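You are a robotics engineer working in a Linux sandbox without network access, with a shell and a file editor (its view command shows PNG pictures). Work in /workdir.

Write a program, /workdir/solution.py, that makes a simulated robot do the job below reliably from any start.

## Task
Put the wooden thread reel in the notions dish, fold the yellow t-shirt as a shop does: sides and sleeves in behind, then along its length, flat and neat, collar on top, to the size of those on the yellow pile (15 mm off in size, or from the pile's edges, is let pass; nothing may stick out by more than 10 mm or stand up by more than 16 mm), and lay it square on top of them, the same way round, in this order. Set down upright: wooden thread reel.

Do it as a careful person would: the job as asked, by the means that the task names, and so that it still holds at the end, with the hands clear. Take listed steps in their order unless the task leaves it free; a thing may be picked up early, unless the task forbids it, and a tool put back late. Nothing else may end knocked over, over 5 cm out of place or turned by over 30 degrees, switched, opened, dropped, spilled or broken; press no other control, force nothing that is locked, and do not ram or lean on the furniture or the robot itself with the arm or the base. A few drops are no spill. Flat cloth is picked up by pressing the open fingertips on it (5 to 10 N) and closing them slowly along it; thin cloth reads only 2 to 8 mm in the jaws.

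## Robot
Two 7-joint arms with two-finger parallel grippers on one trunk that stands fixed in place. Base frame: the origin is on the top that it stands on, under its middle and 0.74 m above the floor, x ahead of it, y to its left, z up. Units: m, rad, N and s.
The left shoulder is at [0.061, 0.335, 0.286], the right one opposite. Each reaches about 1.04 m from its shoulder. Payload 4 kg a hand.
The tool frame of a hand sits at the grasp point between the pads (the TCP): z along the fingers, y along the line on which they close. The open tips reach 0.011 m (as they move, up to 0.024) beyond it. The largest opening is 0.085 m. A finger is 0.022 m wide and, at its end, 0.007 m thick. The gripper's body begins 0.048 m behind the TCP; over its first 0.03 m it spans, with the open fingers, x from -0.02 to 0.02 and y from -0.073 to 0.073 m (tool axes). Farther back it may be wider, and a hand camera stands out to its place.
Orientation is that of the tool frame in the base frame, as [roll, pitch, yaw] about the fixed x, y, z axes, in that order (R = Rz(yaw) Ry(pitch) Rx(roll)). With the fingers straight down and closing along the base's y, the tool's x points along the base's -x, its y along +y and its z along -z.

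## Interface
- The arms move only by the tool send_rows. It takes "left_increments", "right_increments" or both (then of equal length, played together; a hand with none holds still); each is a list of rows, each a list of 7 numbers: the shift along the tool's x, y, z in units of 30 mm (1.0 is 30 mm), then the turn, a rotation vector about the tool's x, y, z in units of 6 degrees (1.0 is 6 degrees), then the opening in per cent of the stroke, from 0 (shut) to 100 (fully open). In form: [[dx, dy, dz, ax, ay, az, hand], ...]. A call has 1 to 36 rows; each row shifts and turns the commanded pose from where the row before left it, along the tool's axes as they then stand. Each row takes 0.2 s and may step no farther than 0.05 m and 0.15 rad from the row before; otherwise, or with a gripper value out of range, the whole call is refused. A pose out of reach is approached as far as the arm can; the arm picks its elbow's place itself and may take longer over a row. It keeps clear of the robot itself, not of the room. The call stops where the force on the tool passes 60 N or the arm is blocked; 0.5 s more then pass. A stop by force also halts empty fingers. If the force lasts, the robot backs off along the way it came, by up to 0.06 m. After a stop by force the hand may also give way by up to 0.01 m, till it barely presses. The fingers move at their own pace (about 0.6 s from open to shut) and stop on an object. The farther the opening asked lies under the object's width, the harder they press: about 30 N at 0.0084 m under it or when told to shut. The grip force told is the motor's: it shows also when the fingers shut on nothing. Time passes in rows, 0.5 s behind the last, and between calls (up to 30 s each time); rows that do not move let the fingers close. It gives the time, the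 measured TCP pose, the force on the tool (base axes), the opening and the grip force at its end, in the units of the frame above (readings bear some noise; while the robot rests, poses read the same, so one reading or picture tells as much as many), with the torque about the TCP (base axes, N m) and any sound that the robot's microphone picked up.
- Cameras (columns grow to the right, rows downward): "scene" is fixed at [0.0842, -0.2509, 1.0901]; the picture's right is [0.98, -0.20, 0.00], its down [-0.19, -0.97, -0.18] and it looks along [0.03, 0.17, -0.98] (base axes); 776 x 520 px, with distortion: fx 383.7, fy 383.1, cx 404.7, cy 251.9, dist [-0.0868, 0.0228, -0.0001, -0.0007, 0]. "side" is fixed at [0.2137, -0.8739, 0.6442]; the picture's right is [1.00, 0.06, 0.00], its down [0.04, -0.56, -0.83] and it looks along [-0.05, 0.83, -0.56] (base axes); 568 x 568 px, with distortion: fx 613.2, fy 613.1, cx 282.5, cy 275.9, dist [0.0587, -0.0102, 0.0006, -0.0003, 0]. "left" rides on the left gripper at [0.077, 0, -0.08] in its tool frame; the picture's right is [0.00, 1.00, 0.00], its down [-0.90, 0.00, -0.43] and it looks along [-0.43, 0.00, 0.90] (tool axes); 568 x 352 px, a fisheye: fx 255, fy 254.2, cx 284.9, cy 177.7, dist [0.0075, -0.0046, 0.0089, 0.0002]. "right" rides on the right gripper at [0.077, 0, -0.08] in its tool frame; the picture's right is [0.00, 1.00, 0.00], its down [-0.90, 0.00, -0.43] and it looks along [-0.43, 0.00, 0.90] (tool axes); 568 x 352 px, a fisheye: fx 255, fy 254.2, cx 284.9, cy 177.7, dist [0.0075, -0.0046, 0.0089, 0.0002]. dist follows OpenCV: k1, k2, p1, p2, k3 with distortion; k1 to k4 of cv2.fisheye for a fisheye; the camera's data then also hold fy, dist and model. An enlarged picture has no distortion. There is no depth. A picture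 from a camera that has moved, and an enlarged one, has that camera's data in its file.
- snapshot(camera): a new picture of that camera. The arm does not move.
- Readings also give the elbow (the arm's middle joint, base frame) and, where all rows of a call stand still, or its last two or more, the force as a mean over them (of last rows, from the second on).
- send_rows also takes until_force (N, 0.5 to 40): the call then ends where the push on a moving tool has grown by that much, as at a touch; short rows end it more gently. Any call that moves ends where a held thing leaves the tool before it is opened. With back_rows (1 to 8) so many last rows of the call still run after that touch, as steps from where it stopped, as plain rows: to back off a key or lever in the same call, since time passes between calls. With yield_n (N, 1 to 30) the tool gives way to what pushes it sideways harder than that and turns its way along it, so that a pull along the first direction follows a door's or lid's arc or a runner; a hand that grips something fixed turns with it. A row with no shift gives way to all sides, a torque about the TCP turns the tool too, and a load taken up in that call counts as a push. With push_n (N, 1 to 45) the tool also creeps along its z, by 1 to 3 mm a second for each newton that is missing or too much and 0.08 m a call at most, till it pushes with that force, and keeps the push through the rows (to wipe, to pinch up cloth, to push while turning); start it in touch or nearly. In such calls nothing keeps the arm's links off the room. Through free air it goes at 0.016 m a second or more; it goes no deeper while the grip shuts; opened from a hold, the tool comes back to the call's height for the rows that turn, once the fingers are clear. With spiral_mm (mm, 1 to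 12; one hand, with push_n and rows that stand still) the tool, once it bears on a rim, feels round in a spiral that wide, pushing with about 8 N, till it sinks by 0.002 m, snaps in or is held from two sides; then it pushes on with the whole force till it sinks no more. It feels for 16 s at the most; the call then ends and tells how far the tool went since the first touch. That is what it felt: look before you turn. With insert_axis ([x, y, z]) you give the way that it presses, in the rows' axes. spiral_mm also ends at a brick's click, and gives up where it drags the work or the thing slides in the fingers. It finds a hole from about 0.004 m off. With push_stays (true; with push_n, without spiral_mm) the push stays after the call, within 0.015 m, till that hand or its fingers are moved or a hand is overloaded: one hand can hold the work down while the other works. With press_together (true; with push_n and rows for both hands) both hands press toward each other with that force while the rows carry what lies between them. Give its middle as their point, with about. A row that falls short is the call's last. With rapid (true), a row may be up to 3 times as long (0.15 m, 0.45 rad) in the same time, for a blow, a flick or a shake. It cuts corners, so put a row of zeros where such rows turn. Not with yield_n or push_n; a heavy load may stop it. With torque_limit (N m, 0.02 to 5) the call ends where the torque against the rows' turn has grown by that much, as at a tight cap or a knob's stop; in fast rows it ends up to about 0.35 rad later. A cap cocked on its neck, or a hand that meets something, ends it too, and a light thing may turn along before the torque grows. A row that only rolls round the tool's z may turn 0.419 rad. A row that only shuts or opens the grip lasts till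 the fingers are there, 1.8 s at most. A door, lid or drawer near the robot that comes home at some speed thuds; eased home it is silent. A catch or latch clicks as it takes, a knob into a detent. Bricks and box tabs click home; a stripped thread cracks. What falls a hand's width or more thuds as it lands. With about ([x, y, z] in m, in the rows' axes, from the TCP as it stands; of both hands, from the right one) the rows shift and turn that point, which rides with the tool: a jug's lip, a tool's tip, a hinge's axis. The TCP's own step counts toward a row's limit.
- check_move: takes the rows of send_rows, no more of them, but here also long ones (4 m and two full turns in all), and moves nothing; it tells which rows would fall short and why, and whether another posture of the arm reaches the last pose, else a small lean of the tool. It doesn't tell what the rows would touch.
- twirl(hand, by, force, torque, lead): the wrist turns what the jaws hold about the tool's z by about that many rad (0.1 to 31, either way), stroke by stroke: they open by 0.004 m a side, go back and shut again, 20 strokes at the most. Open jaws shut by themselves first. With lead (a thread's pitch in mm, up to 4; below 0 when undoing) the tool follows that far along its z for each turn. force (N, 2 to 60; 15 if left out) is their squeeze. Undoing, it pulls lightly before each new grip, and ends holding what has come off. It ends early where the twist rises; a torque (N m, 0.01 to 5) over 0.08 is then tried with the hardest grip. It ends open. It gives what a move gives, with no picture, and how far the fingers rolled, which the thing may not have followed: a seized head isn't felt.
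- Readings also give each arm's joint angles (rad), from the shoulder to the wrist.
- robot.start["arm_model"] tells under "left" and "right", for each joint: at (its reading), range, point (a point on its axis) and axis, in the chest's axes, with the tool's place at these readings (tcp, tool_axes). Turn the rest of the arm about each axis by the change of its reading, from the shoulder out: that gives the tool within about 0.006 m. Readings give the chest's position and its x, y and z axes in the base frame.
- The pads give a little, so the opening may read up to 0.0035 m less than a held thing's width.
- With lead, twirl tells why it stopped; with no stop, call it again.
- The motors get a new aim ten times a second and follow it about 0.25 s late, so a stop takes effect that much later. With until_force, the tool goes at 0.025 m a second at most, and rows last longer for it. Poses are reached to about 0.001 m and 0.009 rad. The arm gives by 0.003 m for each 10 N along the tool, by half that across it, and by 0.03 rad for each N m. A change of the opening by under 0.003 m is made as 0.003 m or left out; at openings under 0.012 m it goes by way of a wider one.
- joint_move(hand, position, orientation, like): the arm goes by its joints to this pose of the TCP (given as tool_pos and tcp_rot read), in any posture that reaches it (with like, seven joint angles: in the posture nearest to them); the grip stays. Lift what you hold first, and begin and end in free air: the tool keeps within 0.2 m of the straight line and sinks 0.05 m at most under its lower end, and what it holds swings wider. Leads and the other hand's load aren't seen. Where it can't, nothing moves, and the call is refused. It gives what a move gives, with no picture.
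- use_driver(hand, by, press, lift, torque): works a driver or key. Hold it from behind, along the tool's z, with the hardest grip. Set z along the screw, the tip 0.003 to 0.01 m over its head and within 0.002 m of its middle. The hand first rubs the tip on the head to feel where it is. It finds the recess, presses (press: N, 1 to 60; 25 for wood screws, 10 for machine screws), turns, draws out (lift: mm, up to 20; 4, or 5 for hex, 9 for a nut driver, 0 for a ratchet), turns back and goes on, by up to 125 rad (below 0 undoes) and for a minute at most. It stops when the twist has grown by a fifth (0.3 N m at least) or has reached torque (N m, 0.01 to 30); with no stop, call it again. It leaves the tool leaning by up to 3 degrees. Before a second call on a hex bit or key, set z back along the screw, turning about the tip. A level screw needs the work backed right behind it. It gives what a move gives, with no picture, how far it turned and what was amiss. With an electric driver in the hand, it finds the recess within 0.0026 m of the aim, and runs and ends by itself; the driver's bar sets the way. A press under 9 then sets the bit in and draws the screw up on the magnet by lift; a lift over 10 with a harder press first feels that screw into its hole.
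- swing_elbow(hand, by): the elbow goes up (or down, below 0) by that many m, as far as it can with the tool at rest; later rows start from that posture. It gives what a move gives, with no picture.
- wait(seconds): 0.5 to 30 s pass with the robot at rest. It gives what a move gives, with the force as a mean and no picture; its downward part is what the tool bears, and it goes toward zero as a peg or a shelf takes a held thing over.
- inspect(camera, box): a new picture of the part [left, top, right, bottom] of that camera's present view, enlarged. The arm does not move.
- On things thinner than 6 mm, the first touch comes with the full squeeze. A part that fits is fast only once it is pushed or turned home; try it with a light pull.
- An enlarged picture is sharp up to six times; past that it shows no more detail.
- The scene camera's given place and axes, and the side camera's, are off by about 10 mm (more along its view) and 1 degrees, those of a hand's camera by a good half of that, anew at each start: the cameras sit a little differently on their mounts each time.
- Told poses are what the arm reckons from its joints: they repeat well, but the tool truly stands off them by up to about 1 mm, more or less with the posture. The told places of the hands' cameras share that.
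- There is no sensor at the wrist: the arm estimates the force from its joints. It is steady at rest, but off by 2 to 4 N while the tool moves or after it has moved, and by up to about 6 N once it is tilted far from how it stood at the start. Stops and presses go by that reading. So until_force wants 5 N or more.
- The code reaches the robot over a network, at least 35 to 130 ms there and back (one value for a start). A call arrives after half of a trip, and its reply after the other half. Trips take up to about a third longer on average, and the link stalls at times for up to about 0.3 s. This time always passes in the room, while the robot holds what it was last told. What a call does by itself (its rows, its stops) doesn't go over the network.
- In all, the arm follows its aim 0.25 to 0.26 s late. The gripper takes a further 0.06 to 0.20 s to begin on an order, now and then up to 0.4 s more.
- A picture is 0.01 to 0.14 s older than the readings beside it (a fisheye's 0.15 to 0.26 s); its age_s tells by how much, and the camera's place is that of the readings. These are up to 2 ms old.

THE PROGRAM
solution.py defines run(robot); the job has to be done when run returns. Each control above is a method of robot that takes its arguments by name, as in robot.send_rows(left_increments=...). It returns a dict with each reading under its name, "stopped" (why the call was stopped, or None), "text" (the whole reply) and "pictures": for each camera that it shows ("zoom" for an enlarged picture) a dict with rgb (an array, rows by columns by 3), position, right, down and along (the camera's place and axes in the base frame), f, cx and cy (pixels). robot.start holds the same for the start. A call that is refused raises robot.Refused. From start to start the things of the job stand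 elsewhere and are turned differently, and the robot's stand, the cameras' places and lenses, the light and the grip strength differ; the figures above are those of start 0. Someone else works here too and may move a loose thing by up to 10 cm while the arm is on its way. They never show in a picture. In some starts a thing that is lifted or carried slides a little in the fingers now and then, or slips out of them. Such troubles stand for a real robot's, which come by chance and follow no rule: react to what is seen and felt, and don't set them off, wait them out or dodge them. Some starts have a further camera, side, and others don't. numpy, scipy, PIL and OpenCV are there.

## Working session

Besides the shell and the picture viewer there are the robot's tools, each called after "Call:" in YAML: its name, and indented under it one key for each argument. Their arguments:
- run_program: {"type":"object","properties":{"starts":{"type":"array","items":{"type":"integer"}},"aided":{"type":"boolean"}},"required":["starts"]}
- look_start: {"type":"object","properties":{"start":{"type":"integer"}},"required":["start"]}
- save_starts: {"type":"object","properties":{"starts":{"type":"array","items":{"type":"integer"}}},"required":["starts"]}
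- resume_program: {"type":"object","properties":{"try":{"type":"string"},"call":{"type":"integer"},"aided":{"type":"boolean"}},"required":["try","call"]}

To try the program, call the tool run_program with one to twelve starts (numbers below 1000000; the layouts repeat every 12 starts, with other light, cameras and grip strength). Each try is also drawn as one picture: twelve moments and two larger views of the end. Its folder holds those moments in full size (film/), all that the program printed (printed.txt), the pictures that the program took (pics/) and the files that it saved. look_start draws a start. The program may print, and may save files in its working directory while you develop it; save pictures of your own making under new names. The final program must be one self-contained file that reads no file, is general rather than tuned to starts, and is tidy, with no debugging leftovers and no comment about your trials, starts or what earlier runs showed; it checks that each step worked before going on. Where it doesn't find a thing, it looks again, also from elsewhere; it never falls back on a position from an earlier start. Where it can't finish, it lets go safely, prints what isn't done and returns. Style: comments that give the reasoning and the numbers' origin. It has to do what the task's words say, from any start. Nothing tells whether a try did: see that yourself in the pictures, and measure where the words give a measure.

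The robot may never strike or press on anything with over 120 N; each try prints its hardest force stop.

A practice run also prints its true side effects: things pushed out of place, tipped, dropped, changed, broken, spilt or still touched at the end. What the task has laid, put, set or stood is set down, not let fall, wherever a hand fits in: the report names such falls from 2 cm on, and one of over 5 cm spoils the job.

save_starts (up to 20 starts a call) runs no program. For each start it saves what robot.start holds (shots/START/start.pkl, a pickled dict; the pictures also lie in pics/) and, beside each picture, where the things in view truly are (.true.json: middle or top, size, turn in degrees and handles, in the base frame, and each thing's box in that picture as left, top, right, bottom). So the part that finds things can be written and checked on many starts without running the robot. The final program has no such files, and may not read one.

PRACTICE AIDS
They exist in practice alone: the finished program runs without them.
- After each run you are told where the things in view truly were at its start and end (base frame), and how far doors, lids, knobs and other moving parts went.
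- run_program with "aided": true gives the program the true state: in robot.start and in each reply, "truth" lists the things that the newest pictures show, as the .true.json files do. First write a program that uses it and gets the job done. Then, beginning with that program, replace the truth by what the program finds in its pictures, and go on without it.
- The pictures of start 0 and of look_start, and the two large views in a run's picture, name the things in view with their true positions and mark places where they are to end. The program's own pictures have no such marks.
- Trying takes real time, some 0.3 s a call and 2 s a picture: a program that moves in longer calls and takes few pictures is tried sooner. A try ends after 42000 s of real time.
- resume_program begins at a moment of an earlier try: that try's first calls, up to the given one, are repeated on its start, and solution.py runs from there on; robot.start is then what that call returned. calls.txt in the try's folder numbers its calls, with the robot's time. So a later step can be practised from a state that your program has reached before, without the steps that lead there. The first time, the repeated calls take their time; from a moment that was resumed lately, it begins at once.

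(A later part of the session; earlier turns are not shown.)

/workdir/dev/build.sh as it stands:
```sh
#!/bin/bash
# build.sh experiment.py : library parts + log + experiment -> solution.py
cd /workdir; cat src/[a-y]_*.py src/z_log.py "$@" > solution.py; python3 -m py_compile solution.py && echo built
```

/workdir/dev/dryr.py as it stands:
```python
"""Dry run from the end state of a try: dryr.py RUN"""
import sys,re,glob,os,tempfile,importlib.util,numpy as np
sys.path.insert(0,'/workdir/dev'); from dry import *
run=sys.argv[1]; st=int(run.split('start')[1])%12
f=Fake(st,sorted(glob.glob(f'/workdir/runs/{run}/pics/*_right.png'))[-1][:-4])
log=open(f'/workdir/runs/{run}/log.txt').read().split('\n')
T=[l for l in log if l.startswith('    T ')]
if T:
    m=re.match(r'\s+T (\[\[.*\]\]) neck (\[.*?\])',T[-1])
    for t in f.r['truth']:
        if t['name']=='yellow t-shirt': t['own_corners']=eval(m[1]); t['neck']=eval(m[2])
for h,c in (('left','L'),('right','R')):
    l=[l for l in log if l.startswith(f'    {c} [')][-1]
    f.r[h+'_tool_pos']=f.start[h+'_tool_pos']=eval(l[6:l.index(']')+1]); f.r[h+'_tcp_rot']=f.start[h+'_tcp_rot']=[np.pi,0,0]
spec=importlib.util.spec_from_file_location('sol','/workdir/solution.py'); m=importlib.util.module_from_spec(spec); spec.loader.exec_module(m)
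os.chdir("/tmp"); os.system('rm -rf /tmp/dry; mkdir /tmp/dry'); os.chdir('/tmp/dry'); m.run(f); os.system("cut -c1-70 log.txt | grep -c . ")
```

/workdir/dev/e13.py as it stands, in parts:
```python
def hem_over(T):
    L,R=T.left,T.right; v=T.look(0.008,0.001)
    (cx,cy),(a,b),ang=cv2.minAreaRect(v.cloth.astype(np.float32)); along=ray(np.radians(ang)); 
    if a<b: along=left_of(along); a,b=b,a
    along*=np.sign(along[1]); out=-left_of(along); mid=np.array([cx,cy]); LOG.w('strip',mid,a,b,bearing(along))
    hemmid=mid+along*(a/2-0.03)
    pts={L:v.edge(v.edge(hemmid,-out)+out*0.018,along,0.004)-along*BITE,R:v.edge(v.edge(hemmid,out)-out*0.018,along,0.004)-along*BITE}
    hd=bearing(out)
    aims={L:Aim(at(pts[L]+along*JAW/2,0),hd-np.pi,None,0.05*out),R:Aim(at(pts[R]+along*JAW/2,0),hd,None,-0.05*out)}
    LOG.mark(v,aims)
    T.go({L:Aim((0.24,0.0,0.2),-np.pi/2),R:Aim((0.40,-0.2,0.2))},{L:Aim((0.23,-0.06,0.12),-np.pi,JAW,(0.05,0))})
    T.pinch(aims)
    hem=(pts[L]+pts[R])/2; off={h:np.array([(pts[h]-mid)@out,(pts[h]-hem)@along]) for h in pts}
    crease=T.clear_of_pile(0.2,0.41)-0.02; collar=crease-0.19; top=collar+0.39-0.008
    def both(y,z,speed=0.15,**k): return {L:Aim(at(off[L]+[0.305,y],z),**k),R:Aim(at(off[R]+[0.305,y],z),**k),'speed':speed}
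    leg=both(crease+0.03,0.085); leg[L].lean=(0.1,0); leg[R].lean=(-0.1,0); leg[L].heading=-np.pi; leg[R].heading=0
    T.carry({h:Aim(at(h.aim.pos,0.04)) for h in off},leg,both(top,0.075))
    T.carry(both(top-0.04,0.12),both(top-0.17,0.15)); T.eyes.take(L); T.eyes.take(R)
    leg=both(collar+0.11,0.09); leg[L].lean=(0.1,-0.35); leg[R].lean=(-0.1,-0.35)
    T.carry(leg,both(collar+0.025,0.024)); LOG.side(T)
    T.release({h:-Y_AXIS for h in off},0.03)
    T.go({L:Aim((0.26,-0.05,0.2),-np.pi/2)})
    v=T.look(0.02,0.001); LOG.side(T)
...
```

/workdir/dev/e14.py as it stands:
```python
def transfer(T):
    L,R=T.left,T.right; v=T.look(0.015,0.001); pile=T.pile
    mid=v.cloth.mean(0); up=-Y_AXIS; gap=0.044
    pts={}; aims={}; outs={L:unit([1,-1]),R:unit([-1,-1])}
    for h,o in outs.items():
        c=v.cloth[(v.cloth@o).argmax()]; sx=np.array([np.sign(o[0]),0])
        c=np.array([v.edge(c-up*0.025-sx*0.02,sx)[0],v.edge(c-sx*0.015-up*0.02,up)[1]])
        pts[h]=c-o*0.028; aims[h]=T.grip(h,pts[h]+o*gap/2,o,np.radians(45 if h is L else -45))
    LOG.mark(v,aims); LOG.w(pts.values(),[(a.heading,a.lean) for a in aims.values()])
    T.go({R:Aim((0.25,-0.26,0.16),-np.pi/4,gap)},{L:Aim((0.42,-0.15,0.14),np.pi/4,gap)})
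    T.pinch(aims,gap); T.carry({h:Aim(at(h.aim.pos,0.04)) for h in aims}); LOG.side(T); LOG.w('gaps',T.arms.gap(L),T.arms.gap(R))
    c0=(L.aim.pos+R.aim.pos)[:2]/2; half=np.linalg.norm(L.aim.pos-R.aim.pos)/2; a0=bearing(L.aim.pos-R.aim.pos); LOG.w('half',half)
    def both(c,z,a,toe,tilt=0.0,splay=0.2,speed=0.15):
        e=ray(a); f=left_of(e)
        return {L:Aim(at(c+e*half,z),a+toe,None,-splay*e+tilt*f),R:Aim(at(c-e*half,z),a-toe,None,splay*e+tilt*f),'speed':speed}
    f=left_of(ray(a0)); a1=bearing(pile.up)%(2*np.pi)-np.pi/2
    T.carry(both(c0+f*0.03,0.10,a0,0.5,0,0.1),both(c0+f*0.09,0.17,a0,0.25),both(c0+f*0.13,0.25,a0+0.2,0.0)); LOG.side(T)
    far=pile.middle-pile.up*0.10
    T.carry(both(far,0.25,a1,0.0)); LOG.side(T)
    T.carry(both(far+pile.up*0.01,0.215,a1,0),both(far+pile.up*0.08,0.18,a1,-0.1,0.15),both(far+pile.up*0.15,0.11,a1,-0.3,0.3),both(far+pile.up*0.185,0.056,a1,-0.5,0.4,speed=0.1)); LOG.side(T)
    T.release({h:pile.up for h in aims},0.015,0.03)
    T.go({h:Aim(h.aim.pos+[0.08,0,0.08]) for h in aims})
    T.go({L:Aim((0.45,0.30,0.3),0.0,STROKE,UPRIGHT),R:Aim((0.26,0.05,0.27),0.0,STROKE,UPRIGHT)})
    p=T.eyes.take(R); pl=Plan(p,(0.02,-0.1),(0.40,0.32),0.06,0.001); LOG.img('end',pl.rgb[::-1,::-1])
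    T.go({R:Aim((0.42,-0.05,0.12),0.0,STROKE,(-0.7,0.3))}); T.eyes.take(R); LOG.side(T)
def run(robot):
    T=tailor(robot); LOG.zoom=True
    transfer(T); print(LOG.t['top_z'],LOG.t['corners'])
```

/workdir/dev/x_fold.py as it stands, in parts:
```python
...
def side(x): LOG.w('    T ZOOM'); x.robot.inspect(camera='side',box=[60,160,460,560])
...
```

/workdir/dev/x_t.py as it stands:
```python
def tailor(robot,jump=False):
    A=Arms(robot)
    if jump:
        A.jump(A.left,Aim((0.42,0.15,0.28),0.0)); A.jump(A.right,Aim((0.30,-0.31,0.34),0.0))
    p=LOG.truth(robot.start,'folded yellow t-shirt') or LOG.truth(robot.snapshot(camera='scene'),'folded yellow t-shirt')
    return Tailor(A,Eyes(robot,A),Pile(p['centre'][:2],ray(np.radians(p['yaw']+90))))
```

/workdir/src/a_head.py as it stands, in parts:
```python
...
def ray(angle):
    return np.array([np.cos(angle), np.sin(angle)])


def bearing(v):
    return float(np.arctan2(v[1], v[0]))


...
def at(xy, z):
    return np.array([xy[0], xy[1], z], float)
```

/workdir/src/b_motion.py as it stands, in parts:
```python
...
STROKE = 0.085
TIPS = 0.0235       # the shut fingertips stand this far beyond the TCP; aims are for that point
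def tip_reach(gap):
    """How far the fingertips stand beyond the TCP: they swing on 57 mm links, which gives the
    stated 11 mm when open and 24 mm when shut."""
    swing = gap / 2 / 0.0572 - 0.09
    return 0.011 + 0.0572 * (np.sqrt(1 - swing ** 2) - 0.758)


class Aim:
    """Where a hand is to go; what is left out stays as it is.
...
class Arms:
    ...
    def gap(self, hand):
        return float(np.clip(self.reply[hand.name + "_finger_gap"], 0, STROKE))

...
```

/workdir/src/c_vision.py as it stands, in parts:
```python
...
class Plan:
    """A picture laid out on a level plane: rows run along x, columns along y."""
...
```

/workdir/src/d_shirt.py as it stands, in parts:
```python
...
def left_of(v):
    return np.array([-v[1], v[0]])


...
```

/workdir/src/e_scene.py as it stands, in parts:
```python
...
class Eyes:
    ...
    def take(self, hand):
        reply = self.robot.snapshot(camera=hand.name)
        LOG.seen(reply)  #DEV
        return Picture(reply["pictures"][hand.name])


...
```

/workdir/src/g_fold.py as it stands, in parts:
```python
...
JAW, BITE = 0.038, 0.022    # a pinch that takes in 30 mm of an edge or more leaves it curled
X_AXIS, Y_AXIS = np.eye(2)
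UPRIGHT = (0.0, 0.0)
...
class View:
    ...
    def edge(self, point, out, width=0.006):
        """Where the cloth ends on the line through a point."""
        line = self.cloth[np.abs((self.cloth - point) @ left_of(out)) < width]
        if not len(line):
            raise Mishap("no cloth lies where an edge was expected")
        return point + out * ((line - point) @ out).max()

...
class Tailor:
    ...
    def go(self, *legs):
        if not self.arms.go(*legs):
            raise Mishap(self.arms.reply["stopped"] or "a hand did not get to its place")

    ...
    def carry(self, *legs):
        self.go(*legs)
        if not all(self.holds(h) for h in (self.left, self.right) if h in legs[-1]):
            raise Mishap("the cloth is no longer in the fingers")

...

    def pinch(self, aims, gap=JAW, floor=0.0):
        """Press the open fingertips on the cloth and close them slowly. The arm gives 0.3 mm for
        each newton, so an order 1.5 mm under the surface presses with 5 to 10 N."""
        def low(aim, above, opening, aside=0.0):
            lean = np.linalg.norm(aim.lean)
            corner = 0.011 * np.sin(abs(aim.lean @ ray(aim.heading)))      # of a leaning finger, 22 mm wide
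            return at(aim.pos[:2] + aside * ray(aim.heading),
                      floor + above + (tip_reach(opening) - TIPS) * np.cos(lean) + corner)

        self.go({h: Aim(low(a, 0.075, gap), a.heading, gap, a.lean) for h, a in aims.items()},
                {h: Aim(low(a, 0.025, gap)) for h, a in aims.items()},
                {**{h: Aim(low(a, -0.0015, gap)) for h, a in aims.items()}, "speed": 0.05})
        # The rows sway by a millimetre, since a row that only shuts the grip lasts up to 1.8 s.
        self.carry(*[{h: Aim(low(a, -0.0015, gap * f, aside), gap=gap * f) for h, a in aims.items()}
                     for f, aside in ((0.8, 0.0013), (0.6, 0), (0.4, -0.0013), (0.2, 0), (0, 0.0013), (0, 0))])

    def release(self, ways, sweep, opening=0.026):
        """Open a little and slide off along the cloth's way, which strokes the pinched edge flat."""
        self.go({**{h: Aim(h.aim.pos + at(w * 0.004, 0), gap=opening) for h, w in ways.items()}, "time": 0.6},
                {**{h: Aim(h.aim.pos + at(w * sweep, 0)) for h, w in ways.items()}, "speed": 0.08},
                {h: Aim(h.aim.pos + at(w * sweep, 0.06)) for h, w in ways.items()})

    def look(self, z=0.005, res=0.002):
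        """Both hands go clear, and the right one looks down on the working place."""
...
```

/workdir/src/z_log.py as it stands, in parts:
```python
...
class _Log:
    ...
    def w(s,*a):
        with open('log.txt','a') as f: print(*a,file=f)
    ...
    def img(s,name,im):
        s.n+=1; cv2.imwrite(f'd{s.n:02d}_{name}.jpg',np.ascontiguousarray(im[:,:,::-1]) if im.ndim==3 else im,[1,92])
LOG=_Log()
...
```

```bash
cd /workdir; dev/see.sh - 4 420 100 0 480 380; r=runs/$(ls runs | tail -1); grep '^    T \[' $r/log.txt | cut -c1-150; python3 - $r <<'E'
import sys,glob,cv2,numpy as np
r=sys.argv[1]; a=cv2.imread('pics/a.png'); b=np.hstack([cv2.imread(f) for f in sorted(glob.glob(r+'/pics/*_right.png'))[-2:]])
cv2.imwrite('pics/a.png',np.vstack([a,cv2.copyMakeBorder(b,0,0,0,a.shape[1]-b.shape[1],0)]))
E
```

```text
[215.0 r185] go 2 rows {} arrived=True 
dict_values([array([ 0.38220101, -0.17920101]), array([ 0.23479899, -0.16120101])]) [(np.float64(0.7853981633974483), array([0., 0
[219.3 r190] go 17 rows {} arrived=True 
[221.5 r201] go 8 rows {} arrived=True 
[223.8 r231] go 6 rows {} arrived=True 
[224.8 r242] go 1 rows {} arrived=True 
gaps 0.0021 0.0032
half 0.08817754706878919
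[228.4 r273] go 14 rows {} arrived=True 
[232.7 r304] go 18 rows {} arrived=True 
[235.9 r334] go 13 rows {} arrived=True 
[237.8 r351] go 6 rows {} arrived=True 
[239.2 r354] go 4 rows {} arrived=True 
[244.0 r358] go 21 rows {} arrived=True 
[245.9 r360] go 6 rows {} arrived=True 
97 246.1 s inspect
    T [[0.252, -0.18, 0.009], [0.358, -0.196, 0.004], [0.296, -0.117, 0.009], [0.342, -0.111, 0.006]] neck [0.298, -0.187, 0.002] open 0.3 top 0.036 [
    T [[0.241, -0.196, 0.021], [0.379, -0.205, 0.01], [0.297, -0.137, 0.011], [0.34, -0.127, 0.006]] neck [0.298, -0.201, 0.002] open 0.31 top 0.054 [
    T [[0.266, -0.067, 0.249], [0.381, -0.05, 0.224], [0.297, -0.136, 0.014], [0.34, -0.127, 0.007]] neck [0.298, -0.203, 0.002] open 0.26 top 0.262 [
    T [[0.281, 0.053, 0.246], [0.287, 0.166, 0.229], [0.32, 0.018, 0.014], [0.342, 0.055, 0.007]] neck [0.369, -0.028, 0.002] open 0.29 top 0.26 [[0.2
    T [[0.089, 0.07, 0.058], [0.119, 0.181, 0.045], [0.318, 0.026, 0.015], [0.331, 0.067, 0.007]] neck [0.375, -0.009, 0.002] open 0.52 top 0.084 [[0.
    T [[0.087, 0.077, 0.044], [0.121, 0.181, 0.045], [0.318, 0.026, 0.015], [0.331, 0.067, 0.007]] neck [0.375, -0.008, 0.002] open 0.54 top 0.084 [[0
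    T [[0.087, 0.077, 0.044], [0.121, 0.181, 0.045], [0.318, 0.026, 0.015], [0.331, 0.067, 0.007]] neck [0.375, -0.008, 0.002] open 0.54 top 0.084 [[0
    T [[0.087, 0.077, 0.044], [0.121, 0.181, 0.045], [0.318, 0.026, 0.015], [0.331, 0.067, 0.007]] neck [0.375, -0.008, 0.002] open 0.54 top 0.084 [[0
```

View /workdir/pics/a.png

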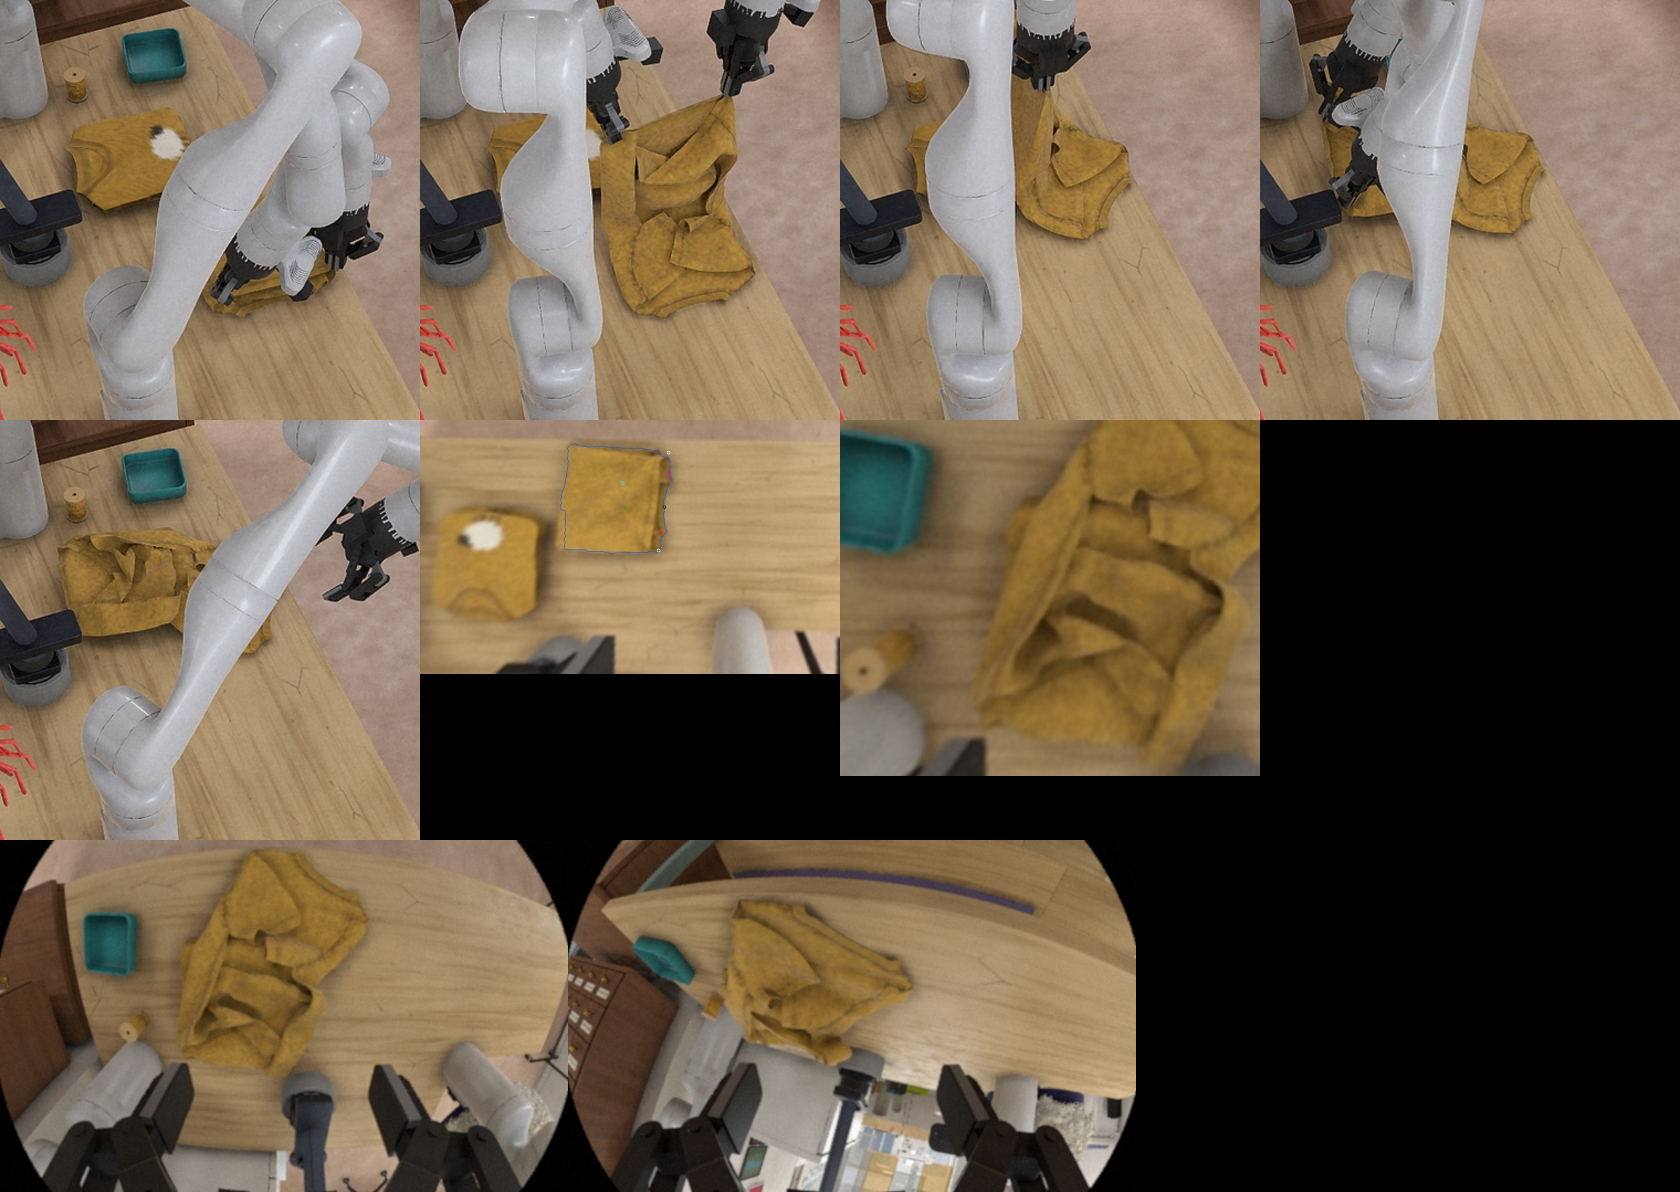

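```bash
cd /workdir; grep -A6 '^\[221.5' runs/018_start5/log.txt | cut -c1-90; python3 - <<'E'
s=open('src/g_fold.py').read()
old=s[s.index("    def pinch(self"):s.index("    def release(self")]
new='''    def pinch(self, aims, gap=JAW, floor=0.0, plough=None):
        """Press the open fingertips on the cloth and close them slowly. The arm gives 0.3 mm for
        each newton, so an order 1.5 mm under the surface presses with 5 to 10 N. With `plough`
        (a way for each hand) one finger stands still, and the other comes the whole way to it."""
        def low(hand, above, opening, aside=0.0):
            aim = aims[hand]
            along, across = (abs(aim.lean @ ray(aim.heading + turn)) for turn in (0, np.pi / 2))
            corner = 0.011 * np.sin(along) + (opening / 2 + 0.007) * np.sin(across)    # fingers are 22 x 7 mm
            shift = aside * ray(aim.heading) + (plough[hand] * (gap - opening) / 2 if plough else 0)
            return at(aim.pos[:2] + shift,
                      floor + above + (tip_reach(opening) - TIPS) * np.cos(np.linalg.norm(aim.lean)) + corner)

        self.go({h: Aim(low(h, 0.075, gap), a.heading, gap, a.lean) for h, a in aims.items()},
                {h: Aim(low(h, 0.025, gap)) for h in aims},
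                {**{h: Aim(low(h, -0.0015, gap)) for h in aims}, "speed": 0.05})
        # The rows sway by a millimetre, since a row that only shuts the grip lasts up to 1.8 s.
        self.carry(*[{h: Aim(low(h, -0.0015, gap * f, aside), gap=gap * f) for h in aims}
                     for f, aside in ((0.8, 0.0013), (0.6, 0), (0.4, -0.0013), (0.2, 0), (0, 0.0013), (0, 0))])

'''
open('src/g_fold.py','w').write(s.replace(old,new))
s=open('dev/e13.py').read()
s=s[:s.index('def run')].replace("both(collar+0.025,0.024)","both(collar+0.042,0.024)").replace("T.carry(leg,both(collar+0.042,0.024)); LOG.side(T)","off={h:o*[1,-1] for h,o in off.items()}; T.carry(leg,both(collar+0.042,0.024))").replace("; T.eyes.take(L); T.eyes.take(R)","")
open('dev/x_hem.py','w').write(s)
s=open('dev/e14.py').read()
s=s[:s.index('def run')]
old=s[s.index("    mid=v.cloth"):s.index("    c0=(L.aim")]
new='''    mid=v.cloth.mean(0); up=-Y_AXIS; gap=0.046
    pts={}; aims={}
    for h,sx in ((L,X_AXIS),(R,-X_AXIS)):
        c=v.edge(mid+up*0.06,sx)-sx*0.02; pts[h]=v.edge(c,up,0.003)-up*BITE2
        aims[h]=Aim(at(pts[h]+up*gap/2,0),0.0,None,-up*TILT-sx*0.15)
    LOG.mark(v,aims)
    T.go({R:Aim((0.22,-0.22,0.16),0.0,gap,(0.15,0))},{L:Aim((0.42,-0.17,0.14),0.0,gap,(-0.15,0))})
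    T.pinch(aims,gap,0.0,{h:-up for h in aims}); T.carry({h:Aim(at(h.aim.pos,0.05)) for h in aims}); LOG.side(T); LOG.w('gaps',T.arms.gap(L),T.arms.gap(R))
    if LOG.t['neck'][2]<0.012: T.eyes.take(R); T.eyes.take(L); return
'''
s=s.replace(old,new).replace("a0,0.5,0,0.1)","a0,0)").replace("a0,0.25)","a0,0)").replace("a1,-0.1,0.15","a1,0,0.15").replace("a1,-0.3,0.3","a1,0,0.3").replace("a1,-0.5,0.4","a1,0,0.4")
open('dev/x_tr.py','w').write('BITE2=0.032; TILT=0.1\n'+s)
open('dev/e15.py','w').write('''def run(robot):
    T=tailor(robot); LOG.zoom=True
    hem_over(T); transfer(T); print(LOG.t['top_z'],LOG.t['corners'])
''')
E
dev/build.sh dev/x_t.py dev/x_hem.py dev/x_tr.py dev/e15.py; python3 dev/dryr.py 015_start5
cat > dev/see2.sh <<'E'
#!/bin/bash
# see2.sh N crop... : see.sh plus the last N hand pictures
cd /workdir; n=$1; shift; dev/see.sh - 4 420 "$@" | grep -v 'arrived=True\|jump'; r=runs/$(ls runs | tail -1); grep '^    T \[' $r/log.txt | uniq | cut -c5-148; python3 - $r $n <<'P'
import sys,glob,cv2,numpy as np
r=sys.argv[1]; a=cv2.imread('pics/a.png'); b=np.hstack([cv2.resize(cv2.imread(f),(560,347)) for f in sorted(glob.glob(r+'/pics/*_right.png')+glob.glob(r+'/pics/*_left.png'))[-int(sys.argv[2]):]])
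cv2.imwrite('pics/a.png',np.vstack([a,cv2.copyMakeBorder(b,0,0,0,a.shape[1]-b.shape[1],0)]))
P
E
chmod +x dev/see2.sh
```

```text
[221.5 r201] go 8 rows {} arrived=True 
    L [0.4, -0.196, 0.026] F[-2.6, 3.0, 10.3] gap 44.9 gf 1.7 q[1.03, 1.03, 0.07, 1.11, -0
    R [0.227, -0.181, 0.028] F[0.5, 2.7, 15.8] gap 44.9 gf 2.5 q[0.02, 0.65, -0.28, 2.47, 
[223.8 r231] go 6 rows {} arrived=True 
    L [0.397, -0.195, 0.028] F[-3.1, 2.3, 10.9] gap 2.1 gf 10.0 q[1.02, 1.02, 0.06, 1.13, 
    R [0.23, -0.184, 0.031] F[6.9, 4.3, 18.9] gap 3.7 gf 10.6 q[0.04, 0.64, -0.26, 2.46, -
[224.8 r242] go 1 rows {} arrived=True 
built
59
0.093 [[0.13, -0.315, 0.017], [0.271, -0.362, 0.003], [0.319, -0.227, 0.005], [0.168, -0.207, 0.009]]
```

Call:
resume_program:
  try: "015_start5"
  call: 59
  aided: true

```text
start 5: the program ran to its end; ended at 240 s after 35 calls; force stops 0; side effects: none; picture: runs/019_start5/film.png
truly, at the start (base frame, m): wooden thread reel middle [0.151, 0.303, 0.025], turned 88.0 degrees; notions dish top [0.296, 0.332, 0.004], turned 80.0 degrees; yellow t-shirt middle [0.213, -0.28, 0.029], its own corners (two of the hem, then the upper outer ends) [[0.268, -0.249, 0.002], [0.257, -0.315, 0.002], [0.232, -0.364, 0.004], [0.185, -0.256, 0.001]], the middle of its top edge [0.213, -0.342, 0.027], 21% lying open; folded yellow t-shirt middle [0.186, 0.117, 0.03], turned 85.0 degrees
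truly, at the end (base frame, m): wooden thread reel middle [0.151, 0.303, 0.025], turned 88.0 degrees; notions dish top [0.296, 0.332, 0.004], turned 80.0 degrees; yellow t-shirt middle [0.195, 0.13, 0.047], its own corners (two of the hem, then the upper outer ends) [[0.075, 0.048, 0.021], [0.071, 0.186, 0.029], [0.146, 0.106, 0.049], [0.333, 0.051, 0.001]], the middle of its top edge [0.225, 0.221, 0.058], 42% lying open; folded yellow t-shirt middle [0.186, 0.117, 0.03], turned 85.0 degrees; folded yellow t-shirt middle [0.193, 0.124, 0.01], turned 82.0 degrees; notions dish middle [0.296, 0.332, 0.014], turned 80.0 degrees; red bobbins drawer middle [0.195, 0.6, 0.354], slid to 0.0 (shut 0.0, open 0.129); red thread drawer middle [0.195, 0.6, 0.262], slid to 0.0 (shut 0.0, open 0.129); red beads drawer middle [0.195, 0.6, 0.17], slid to 0.0 (shut 0.0, open 0.129)
truly, parts that move: red buttons drawer slides from 0 (shut) to 129 (open) mm: 0 at the start, 0 to 0 on the way, 0 at the end; red beads drawer slides from 0 (shut) to 129 (open) mm: 0 at the start, 0 to 0 on the way, 0 at the end; red thread drawer slides from 0 (shut) to 129 (open) mm: 0 at the start, 0 to 0 on the way, 0 at the end; red bobbins drawer slides from 0 (shut) to 129 (open) mm: 0 at the start, 0 to 0 on the way, 0 at the end
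0.08 [[0.073, 0.21, 0.012], [0.08, 0.021, 0.006], [0.338, 0.038, 0.006], [0.291, 0.2, 0.027]]
```

```bash
cd /workdir; dev/see2.sh 2 100 20 500 340; grep -B12 gaps runs/$(ls runs | tail -1)/log.txt | grep '^    [LR]' | cut -c1-70
```

```text
strip [ 0.29953694 -0.25839543] 0.39593902230262756 0.19446130096912384 1.5532542178525992
gaps 0.0044 0.0037
half 0.07582859494009314
94 239.7 s inspect
T [[0.249, -0.069, 0.009], [0.354, -0.077, 0.013], [0.284, -0.373, 0.019], [0.33, -0.369, 0.009]] neck [0.289, -0.448, 0.002] open 0.6 top 0.026
T [[0.243, -0.175, 0.008], [0.361, -0.175, 0.011], [0.281, -0.106, 0.012], [0.329, -0.102, 0.006]] neck [0.283, -0.177, 0.002] open 0.3 top 0.03
T [[0.24, -0.148, 0.053], [0.364, -0.146, 0.054], [0.282, -0.112, 0.015], [0.33, -0.107, 0.01]] neck [0.286, -0.17, 0.034] open 0.28 top 0.078 [
T [[0.24, -0.03, 0.254], [0.361, -0.003, 0.259], [0.302, -0.043, 0.188], [0.327, -0.016, 0.161]] neck [0.417, -0.031, 0.146] open 0.16 top 0.277
T [[0.285, 0.05, 0.252], [0.295, 0.172, 0.259], [0.318, 0.101, 0.191], [0.334, 0.055, 0.001]] neck [0.337, 0.199, 0.139] open 0.18 top 0.276 [[0
T [[0.101, 0.066, 0.056], [0.114, 0.187, 0.06], [0.147, 0.106, 0.052], [0.334, 0.051, 0.001]] neck [0.222, 0.221, 0.059] open 0.38 top 0.082 [[0
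T [[0.075, 0.048, 0.021], [0.071, 0.186, 0.029], [0.146, 0.106, 0.049], [0.333, 0.051, 0.001]] neck [0.225, 0.221, 0.058] open 0.42 top 0.08 [[0
    R [0.217, -0.219, 0.184] F[0.0, 1.1, 2.0] gap 45.5 gf 0.1 q[0.35, 
    L [0.38, -0.167, 0.026] F[-0.6, 0.2, 4.4] gap 46.7 gf 0.8 q[0.93, 
    R [0.225, -0.162, 0.029] F[1.6, 5.5, 11.2] gap 46.7 gf 3.0 q[0.71,
    L [0.381, -0.146, 0.03] F[-1.5, 1.2, 9.2] gap 4.8 gf 31.3 q[0.9, 1
    R [0.224, -0.146, 0.03] F[2.1, -2.8, 21.5] gap 3.9 gf 30.8 q[0.86,
    L [0.379, -0.144, 0.07] F[-0.8, 0.4, 1.5] gap 4.4 gf 30.8 q[0.9, 0
    R [0.223, -0.145, 0.075] F[0.8, 1.5, 0.5] gap 3.7 gf 30.8 q[0.7, 0
```

View /workdir/pics/a.png

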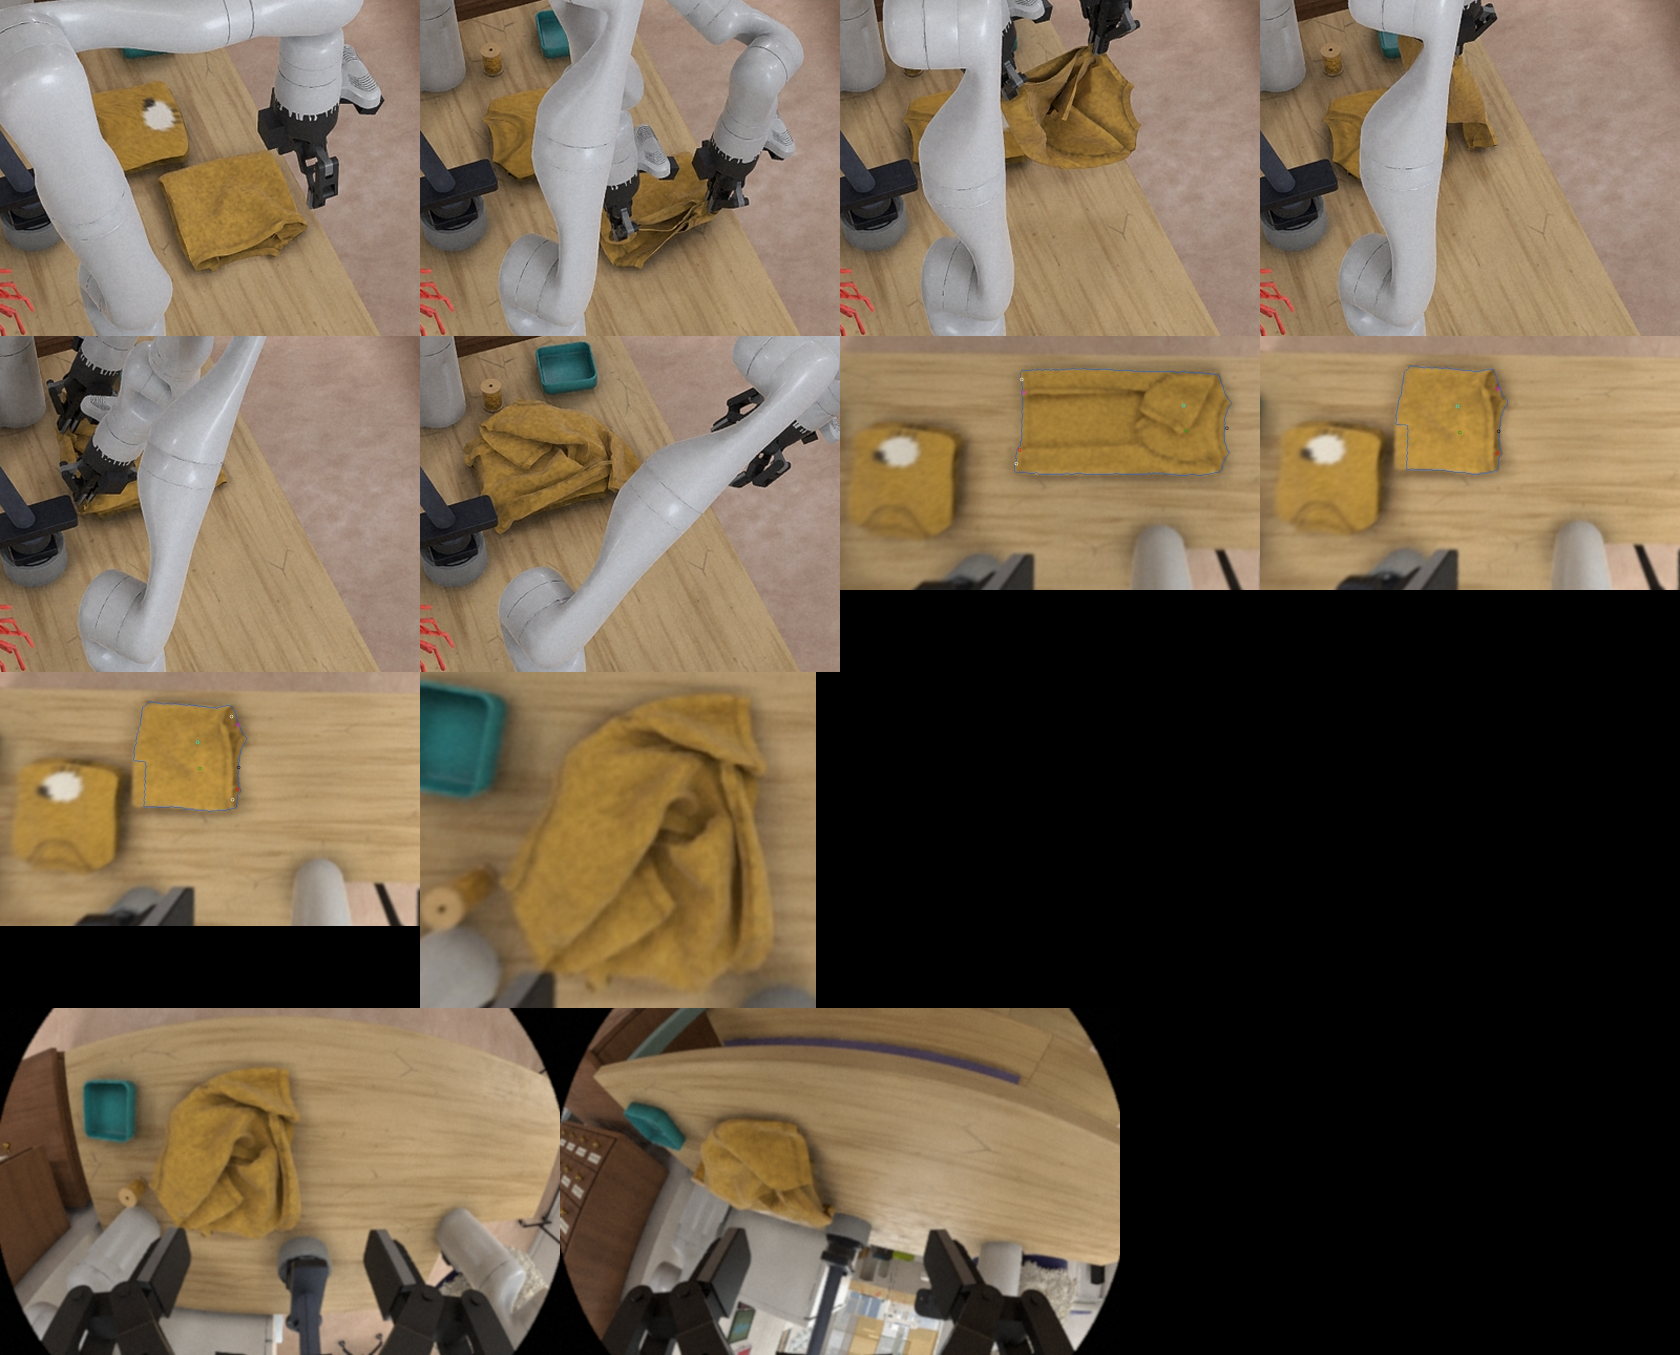

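```bash
cd /workdir
cat > dev/e16.py <<'E'
def transfer(T):
    L,R=T.left,T.right; v=T.look(0.015,0.001); pile=T.pile
    mid=v.cloth.mean(0); up=Y_AXIS; gap=0.036
    pts={}; aims={}
    for h,sx in ((L,X_AXIS),(R,-X_AXIS)):
        c=v.edge(mid+up*0.05,sx)-sx*0.022; pts[h]=v.edge(c,up,0.003)-up*0.026
        if h is R: pts[h][1]=-0.028
        aims[h]=Aim(at(pts[h]+up*gap/2,0),0.0,None,-sx*0.15)
    LOG.mark(v,aims)
    T.go({R:Aim((0.22,-0.05,0.16),0.0,gap,(0.15,0)),L:Aim((0.42,-0.03,0.14),0.0,gap,(-0.15,0))})
    T.pinch(aims,gap,0.001); T.carry({h:Aim(at(h.aim.pos,0.05)) for h in aims}); LOG.side(T); LOG.w('gaps',T.arms.gap(L),T.arms.gap(R))
    c0=(L.aim.pos+R.aim.pos)[:2]/2; half=np.linalg.norm(L.aim.pos-R.aim.pos)/2; a0=bearing(L.aim.pos-R.aim.pos); LOG.w('half',half)
    def both(c,z,a,tilt=0.0,splay=0.2,speed=0.18):
        e=ray(a); f=left_of(e)
        return {L:Aim(at(c+e*half,z),a,None,-splay*e+tilt*f),R:Aim(at(c-e*half,z),a,None,splay*e+tilt*f),'speed':speed}
    f=left_of(ray(a0)); a1=bearing(pile.up)%(2*np.pi)-np.pi/2
    T.carry(both(c0-f*0.03,0.11,a0),both(c0-f*0.09,0.18,a0),both(c0-f*0.12,0.26,a0+0.2)); LOG.side(T)
    near=pile.middle+pile.up*0.10
    T.carry(both(pile.middle,0.26,a1,0.3),both(near,0.255,a1,0.5)); LOG.side(T)
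    T.carry(both(near-pile.up*0.02,0.22,a1,0.5),both(near-pile.up*0.08,0.185,a1,0.3),both(near-pile.up*0.15,0.125,a1,0.1),both(near-pile.up*0.19,0.066,a1,0,speed=0.1)); LOG.side(T)
    T.release({h:-pile.up for h in aims},0.02,0.03)
    T.go({h:Aim(h.aim.pos+[0.03,0,0.08]) for h in aims})
    T.go({L:Aim((0.45,0.30,0.3),0.0,STROKE,UPRIGHT),R:Aim((0.26,0.05,0.27),0.0,STROKE,UPRIGHT)})
    p=T.eyes.take(R); pl=Plan(p,(0.02,-0.1),(0.40,0.32),0.06,0.001); LOG.img('end',pl.rgb[::-1,::-1])
    T.go({R:Aim((0.42,-0.05,0.12),0.0,STROKE,(-0.7,0.3))}); T.eyes.take(R); LOG.side(T)
def run(robot):
    T=tailor(robot); LOG.zoom=True
    transfer(T); print(LOG.t['top_z'],LOG.t['corners'])
E
dev/build.sh dev/x_t.py dev/e16.py; python3 dev/dryr.py 017_start5
```

```text
built
54
0.093 [[0.13, -0.315, 0.017], [0.271, -0.362, 0.003], [0.319, -0.227, 0.005], [0.168, -0.207, 0.009]]
```

Call:
resume_program:
  try: "017_start5"
  call: 77
  aided: true

```text
start 5: the program ran to its end; ended at 242 s after 20 calls; force stops 0; side effects: none; picture: runs/020_start5/film.png
truly, at the start (base frame, m): wooden thread reel middle [0.151, 0.303, 0.025], turned 88.0 degrees; notions dish top [0.296, 0.332, 0.004], turned 80.0 degrees; yellow t-shirt middle [0.213, -0.28, 0.029], its own corners (two of the hem, then the upper outer ends) [[0.268, -0.249, 0.002], [0.257, -0.315, 0.002], [0.232, -0.364, 0.004], [0.185, -0.256, 0.001]], the middle of its top edge [0.213, -0.342, 0.027], 21% lying open; folded yellow t-shirt middle [0.186, 0.117, 0.03], turned 85.0 degrees
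truly, at the end (base frame, m): wooden thread reel middle [0.151, 0.303, 0.025], turned 88.0 degrees; notions dish top [0.296, 0.332, 0.004], turned 80.0 degrees; yellow t-shirt middle [0.21, 0.118, 0.051], its own corners (two of the hem, then the upper outer ends) [[0.137, 0.009, 0.031], [0.16, 0.22, 0.026], [0.164, 0.126, 0.046], [0.17, 0.139, 0.052]], the middle of its top edge [0.1, 0.122, 0.042], 36% lying open; folded yellow t-shirt middle [0.186, 0.117, 0.03], turned 85.0 degrees; folded yellow t-shirt middle [0.193, 0.124, 0.01], turned 82.0 degrees; notions dish middle [0.296, 0.332, 0.014], turned 80.0 degrees; red bobbins drawer middle [0.195, 0.6, 0.354], slid to 0.0 (shut 0.0, open 0.129); red thread drawer middle [0.195, 0.6, 0.262], slid to 0.0 (shut 0.0, open 0.129); red beads drawer middle [0.195, 0.6, 0.17], slid to 0.0 (shut 0.0, open 0.129)
truly, parts that move: red thread drawer slides from 0 (shut) to 129 (open) mm: 0 at the start, 0 to 0 on the way, 0 at the end; red bobbins drawer slides from 0 (shut) to 129 (open) mm: 0 at the start, 0 to 0 on the way, 0 at the end; red beads drawer slides from 0 (shut) to 129 (open) mm: 0 at the start, 0 to 0 on the way, 0 at the end; red buttons drawer slides from 0 (shut) to 129 (open) mm: 0 at the start, 0 to 0 on the way, 0 at the end
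0.074 [[0.1, 0.037, 0.049], [0.289, 0.023, 0.056], [0.301, 0.202, 0.059], [0.125, 0.224, 0.049]]
```

```bash
cd /workdir; dev/see2.sh 2 100 20 500 340
```

```text
gaps 0.0053 0.0069
half 0.07451918995296601
97 241.8 s inspect
T [[0.252, -0.18, 0.009], [0.358, -0.196, 0.004], [0.296, -0.117, 0.009], [0.342, -0.111, 0.006]] neck [0.298, -0.187, 0.002] open 0.3 top 0.036
T [[0.249, -0.164, 0.007], [0.368, -0.17, 0.005], [0.301, -0.102, 0.009], [0.346, -0.094, 0.006]] neck [0.303, -0.172, 0.002] open 0.28 top 0.06
T [[0.221, -0.158, 0.097], [0.4, -0.148, 0.099], [0.299, -0.134, 0.14], [0.338, -0.115, 0.153]] neck [0.306, -0.116, 0.073] open 0.1 top 0.277 [
T [[0.069, 0.031, 0.087], [0.102, 0.22, 0.086], [0.085, 0.132, 0.125], [0.077, 0.153, 0.139]] neck [0.046, 0.133, 0.071] open 0.13 top 0.27 [[0.
T [[0.139, 0.008, 0.033], [0.16, 0.221, 0.028], [0.164, 0.126, 0.046], [0.17, 0.138, 0.053]] neck [0.1, 0.121, 0.042] open 0.33 top 0.082 [[0.10
T [[0.137, 0.009, 0.031], [0.16, 0.22, 0.026], [0.164, 0.126, 0.046], [0.17, 0.139, 0.052]] neck [0.1, 0.122, 0.042] open 0.36 top 0.074 [[0.1, 
```

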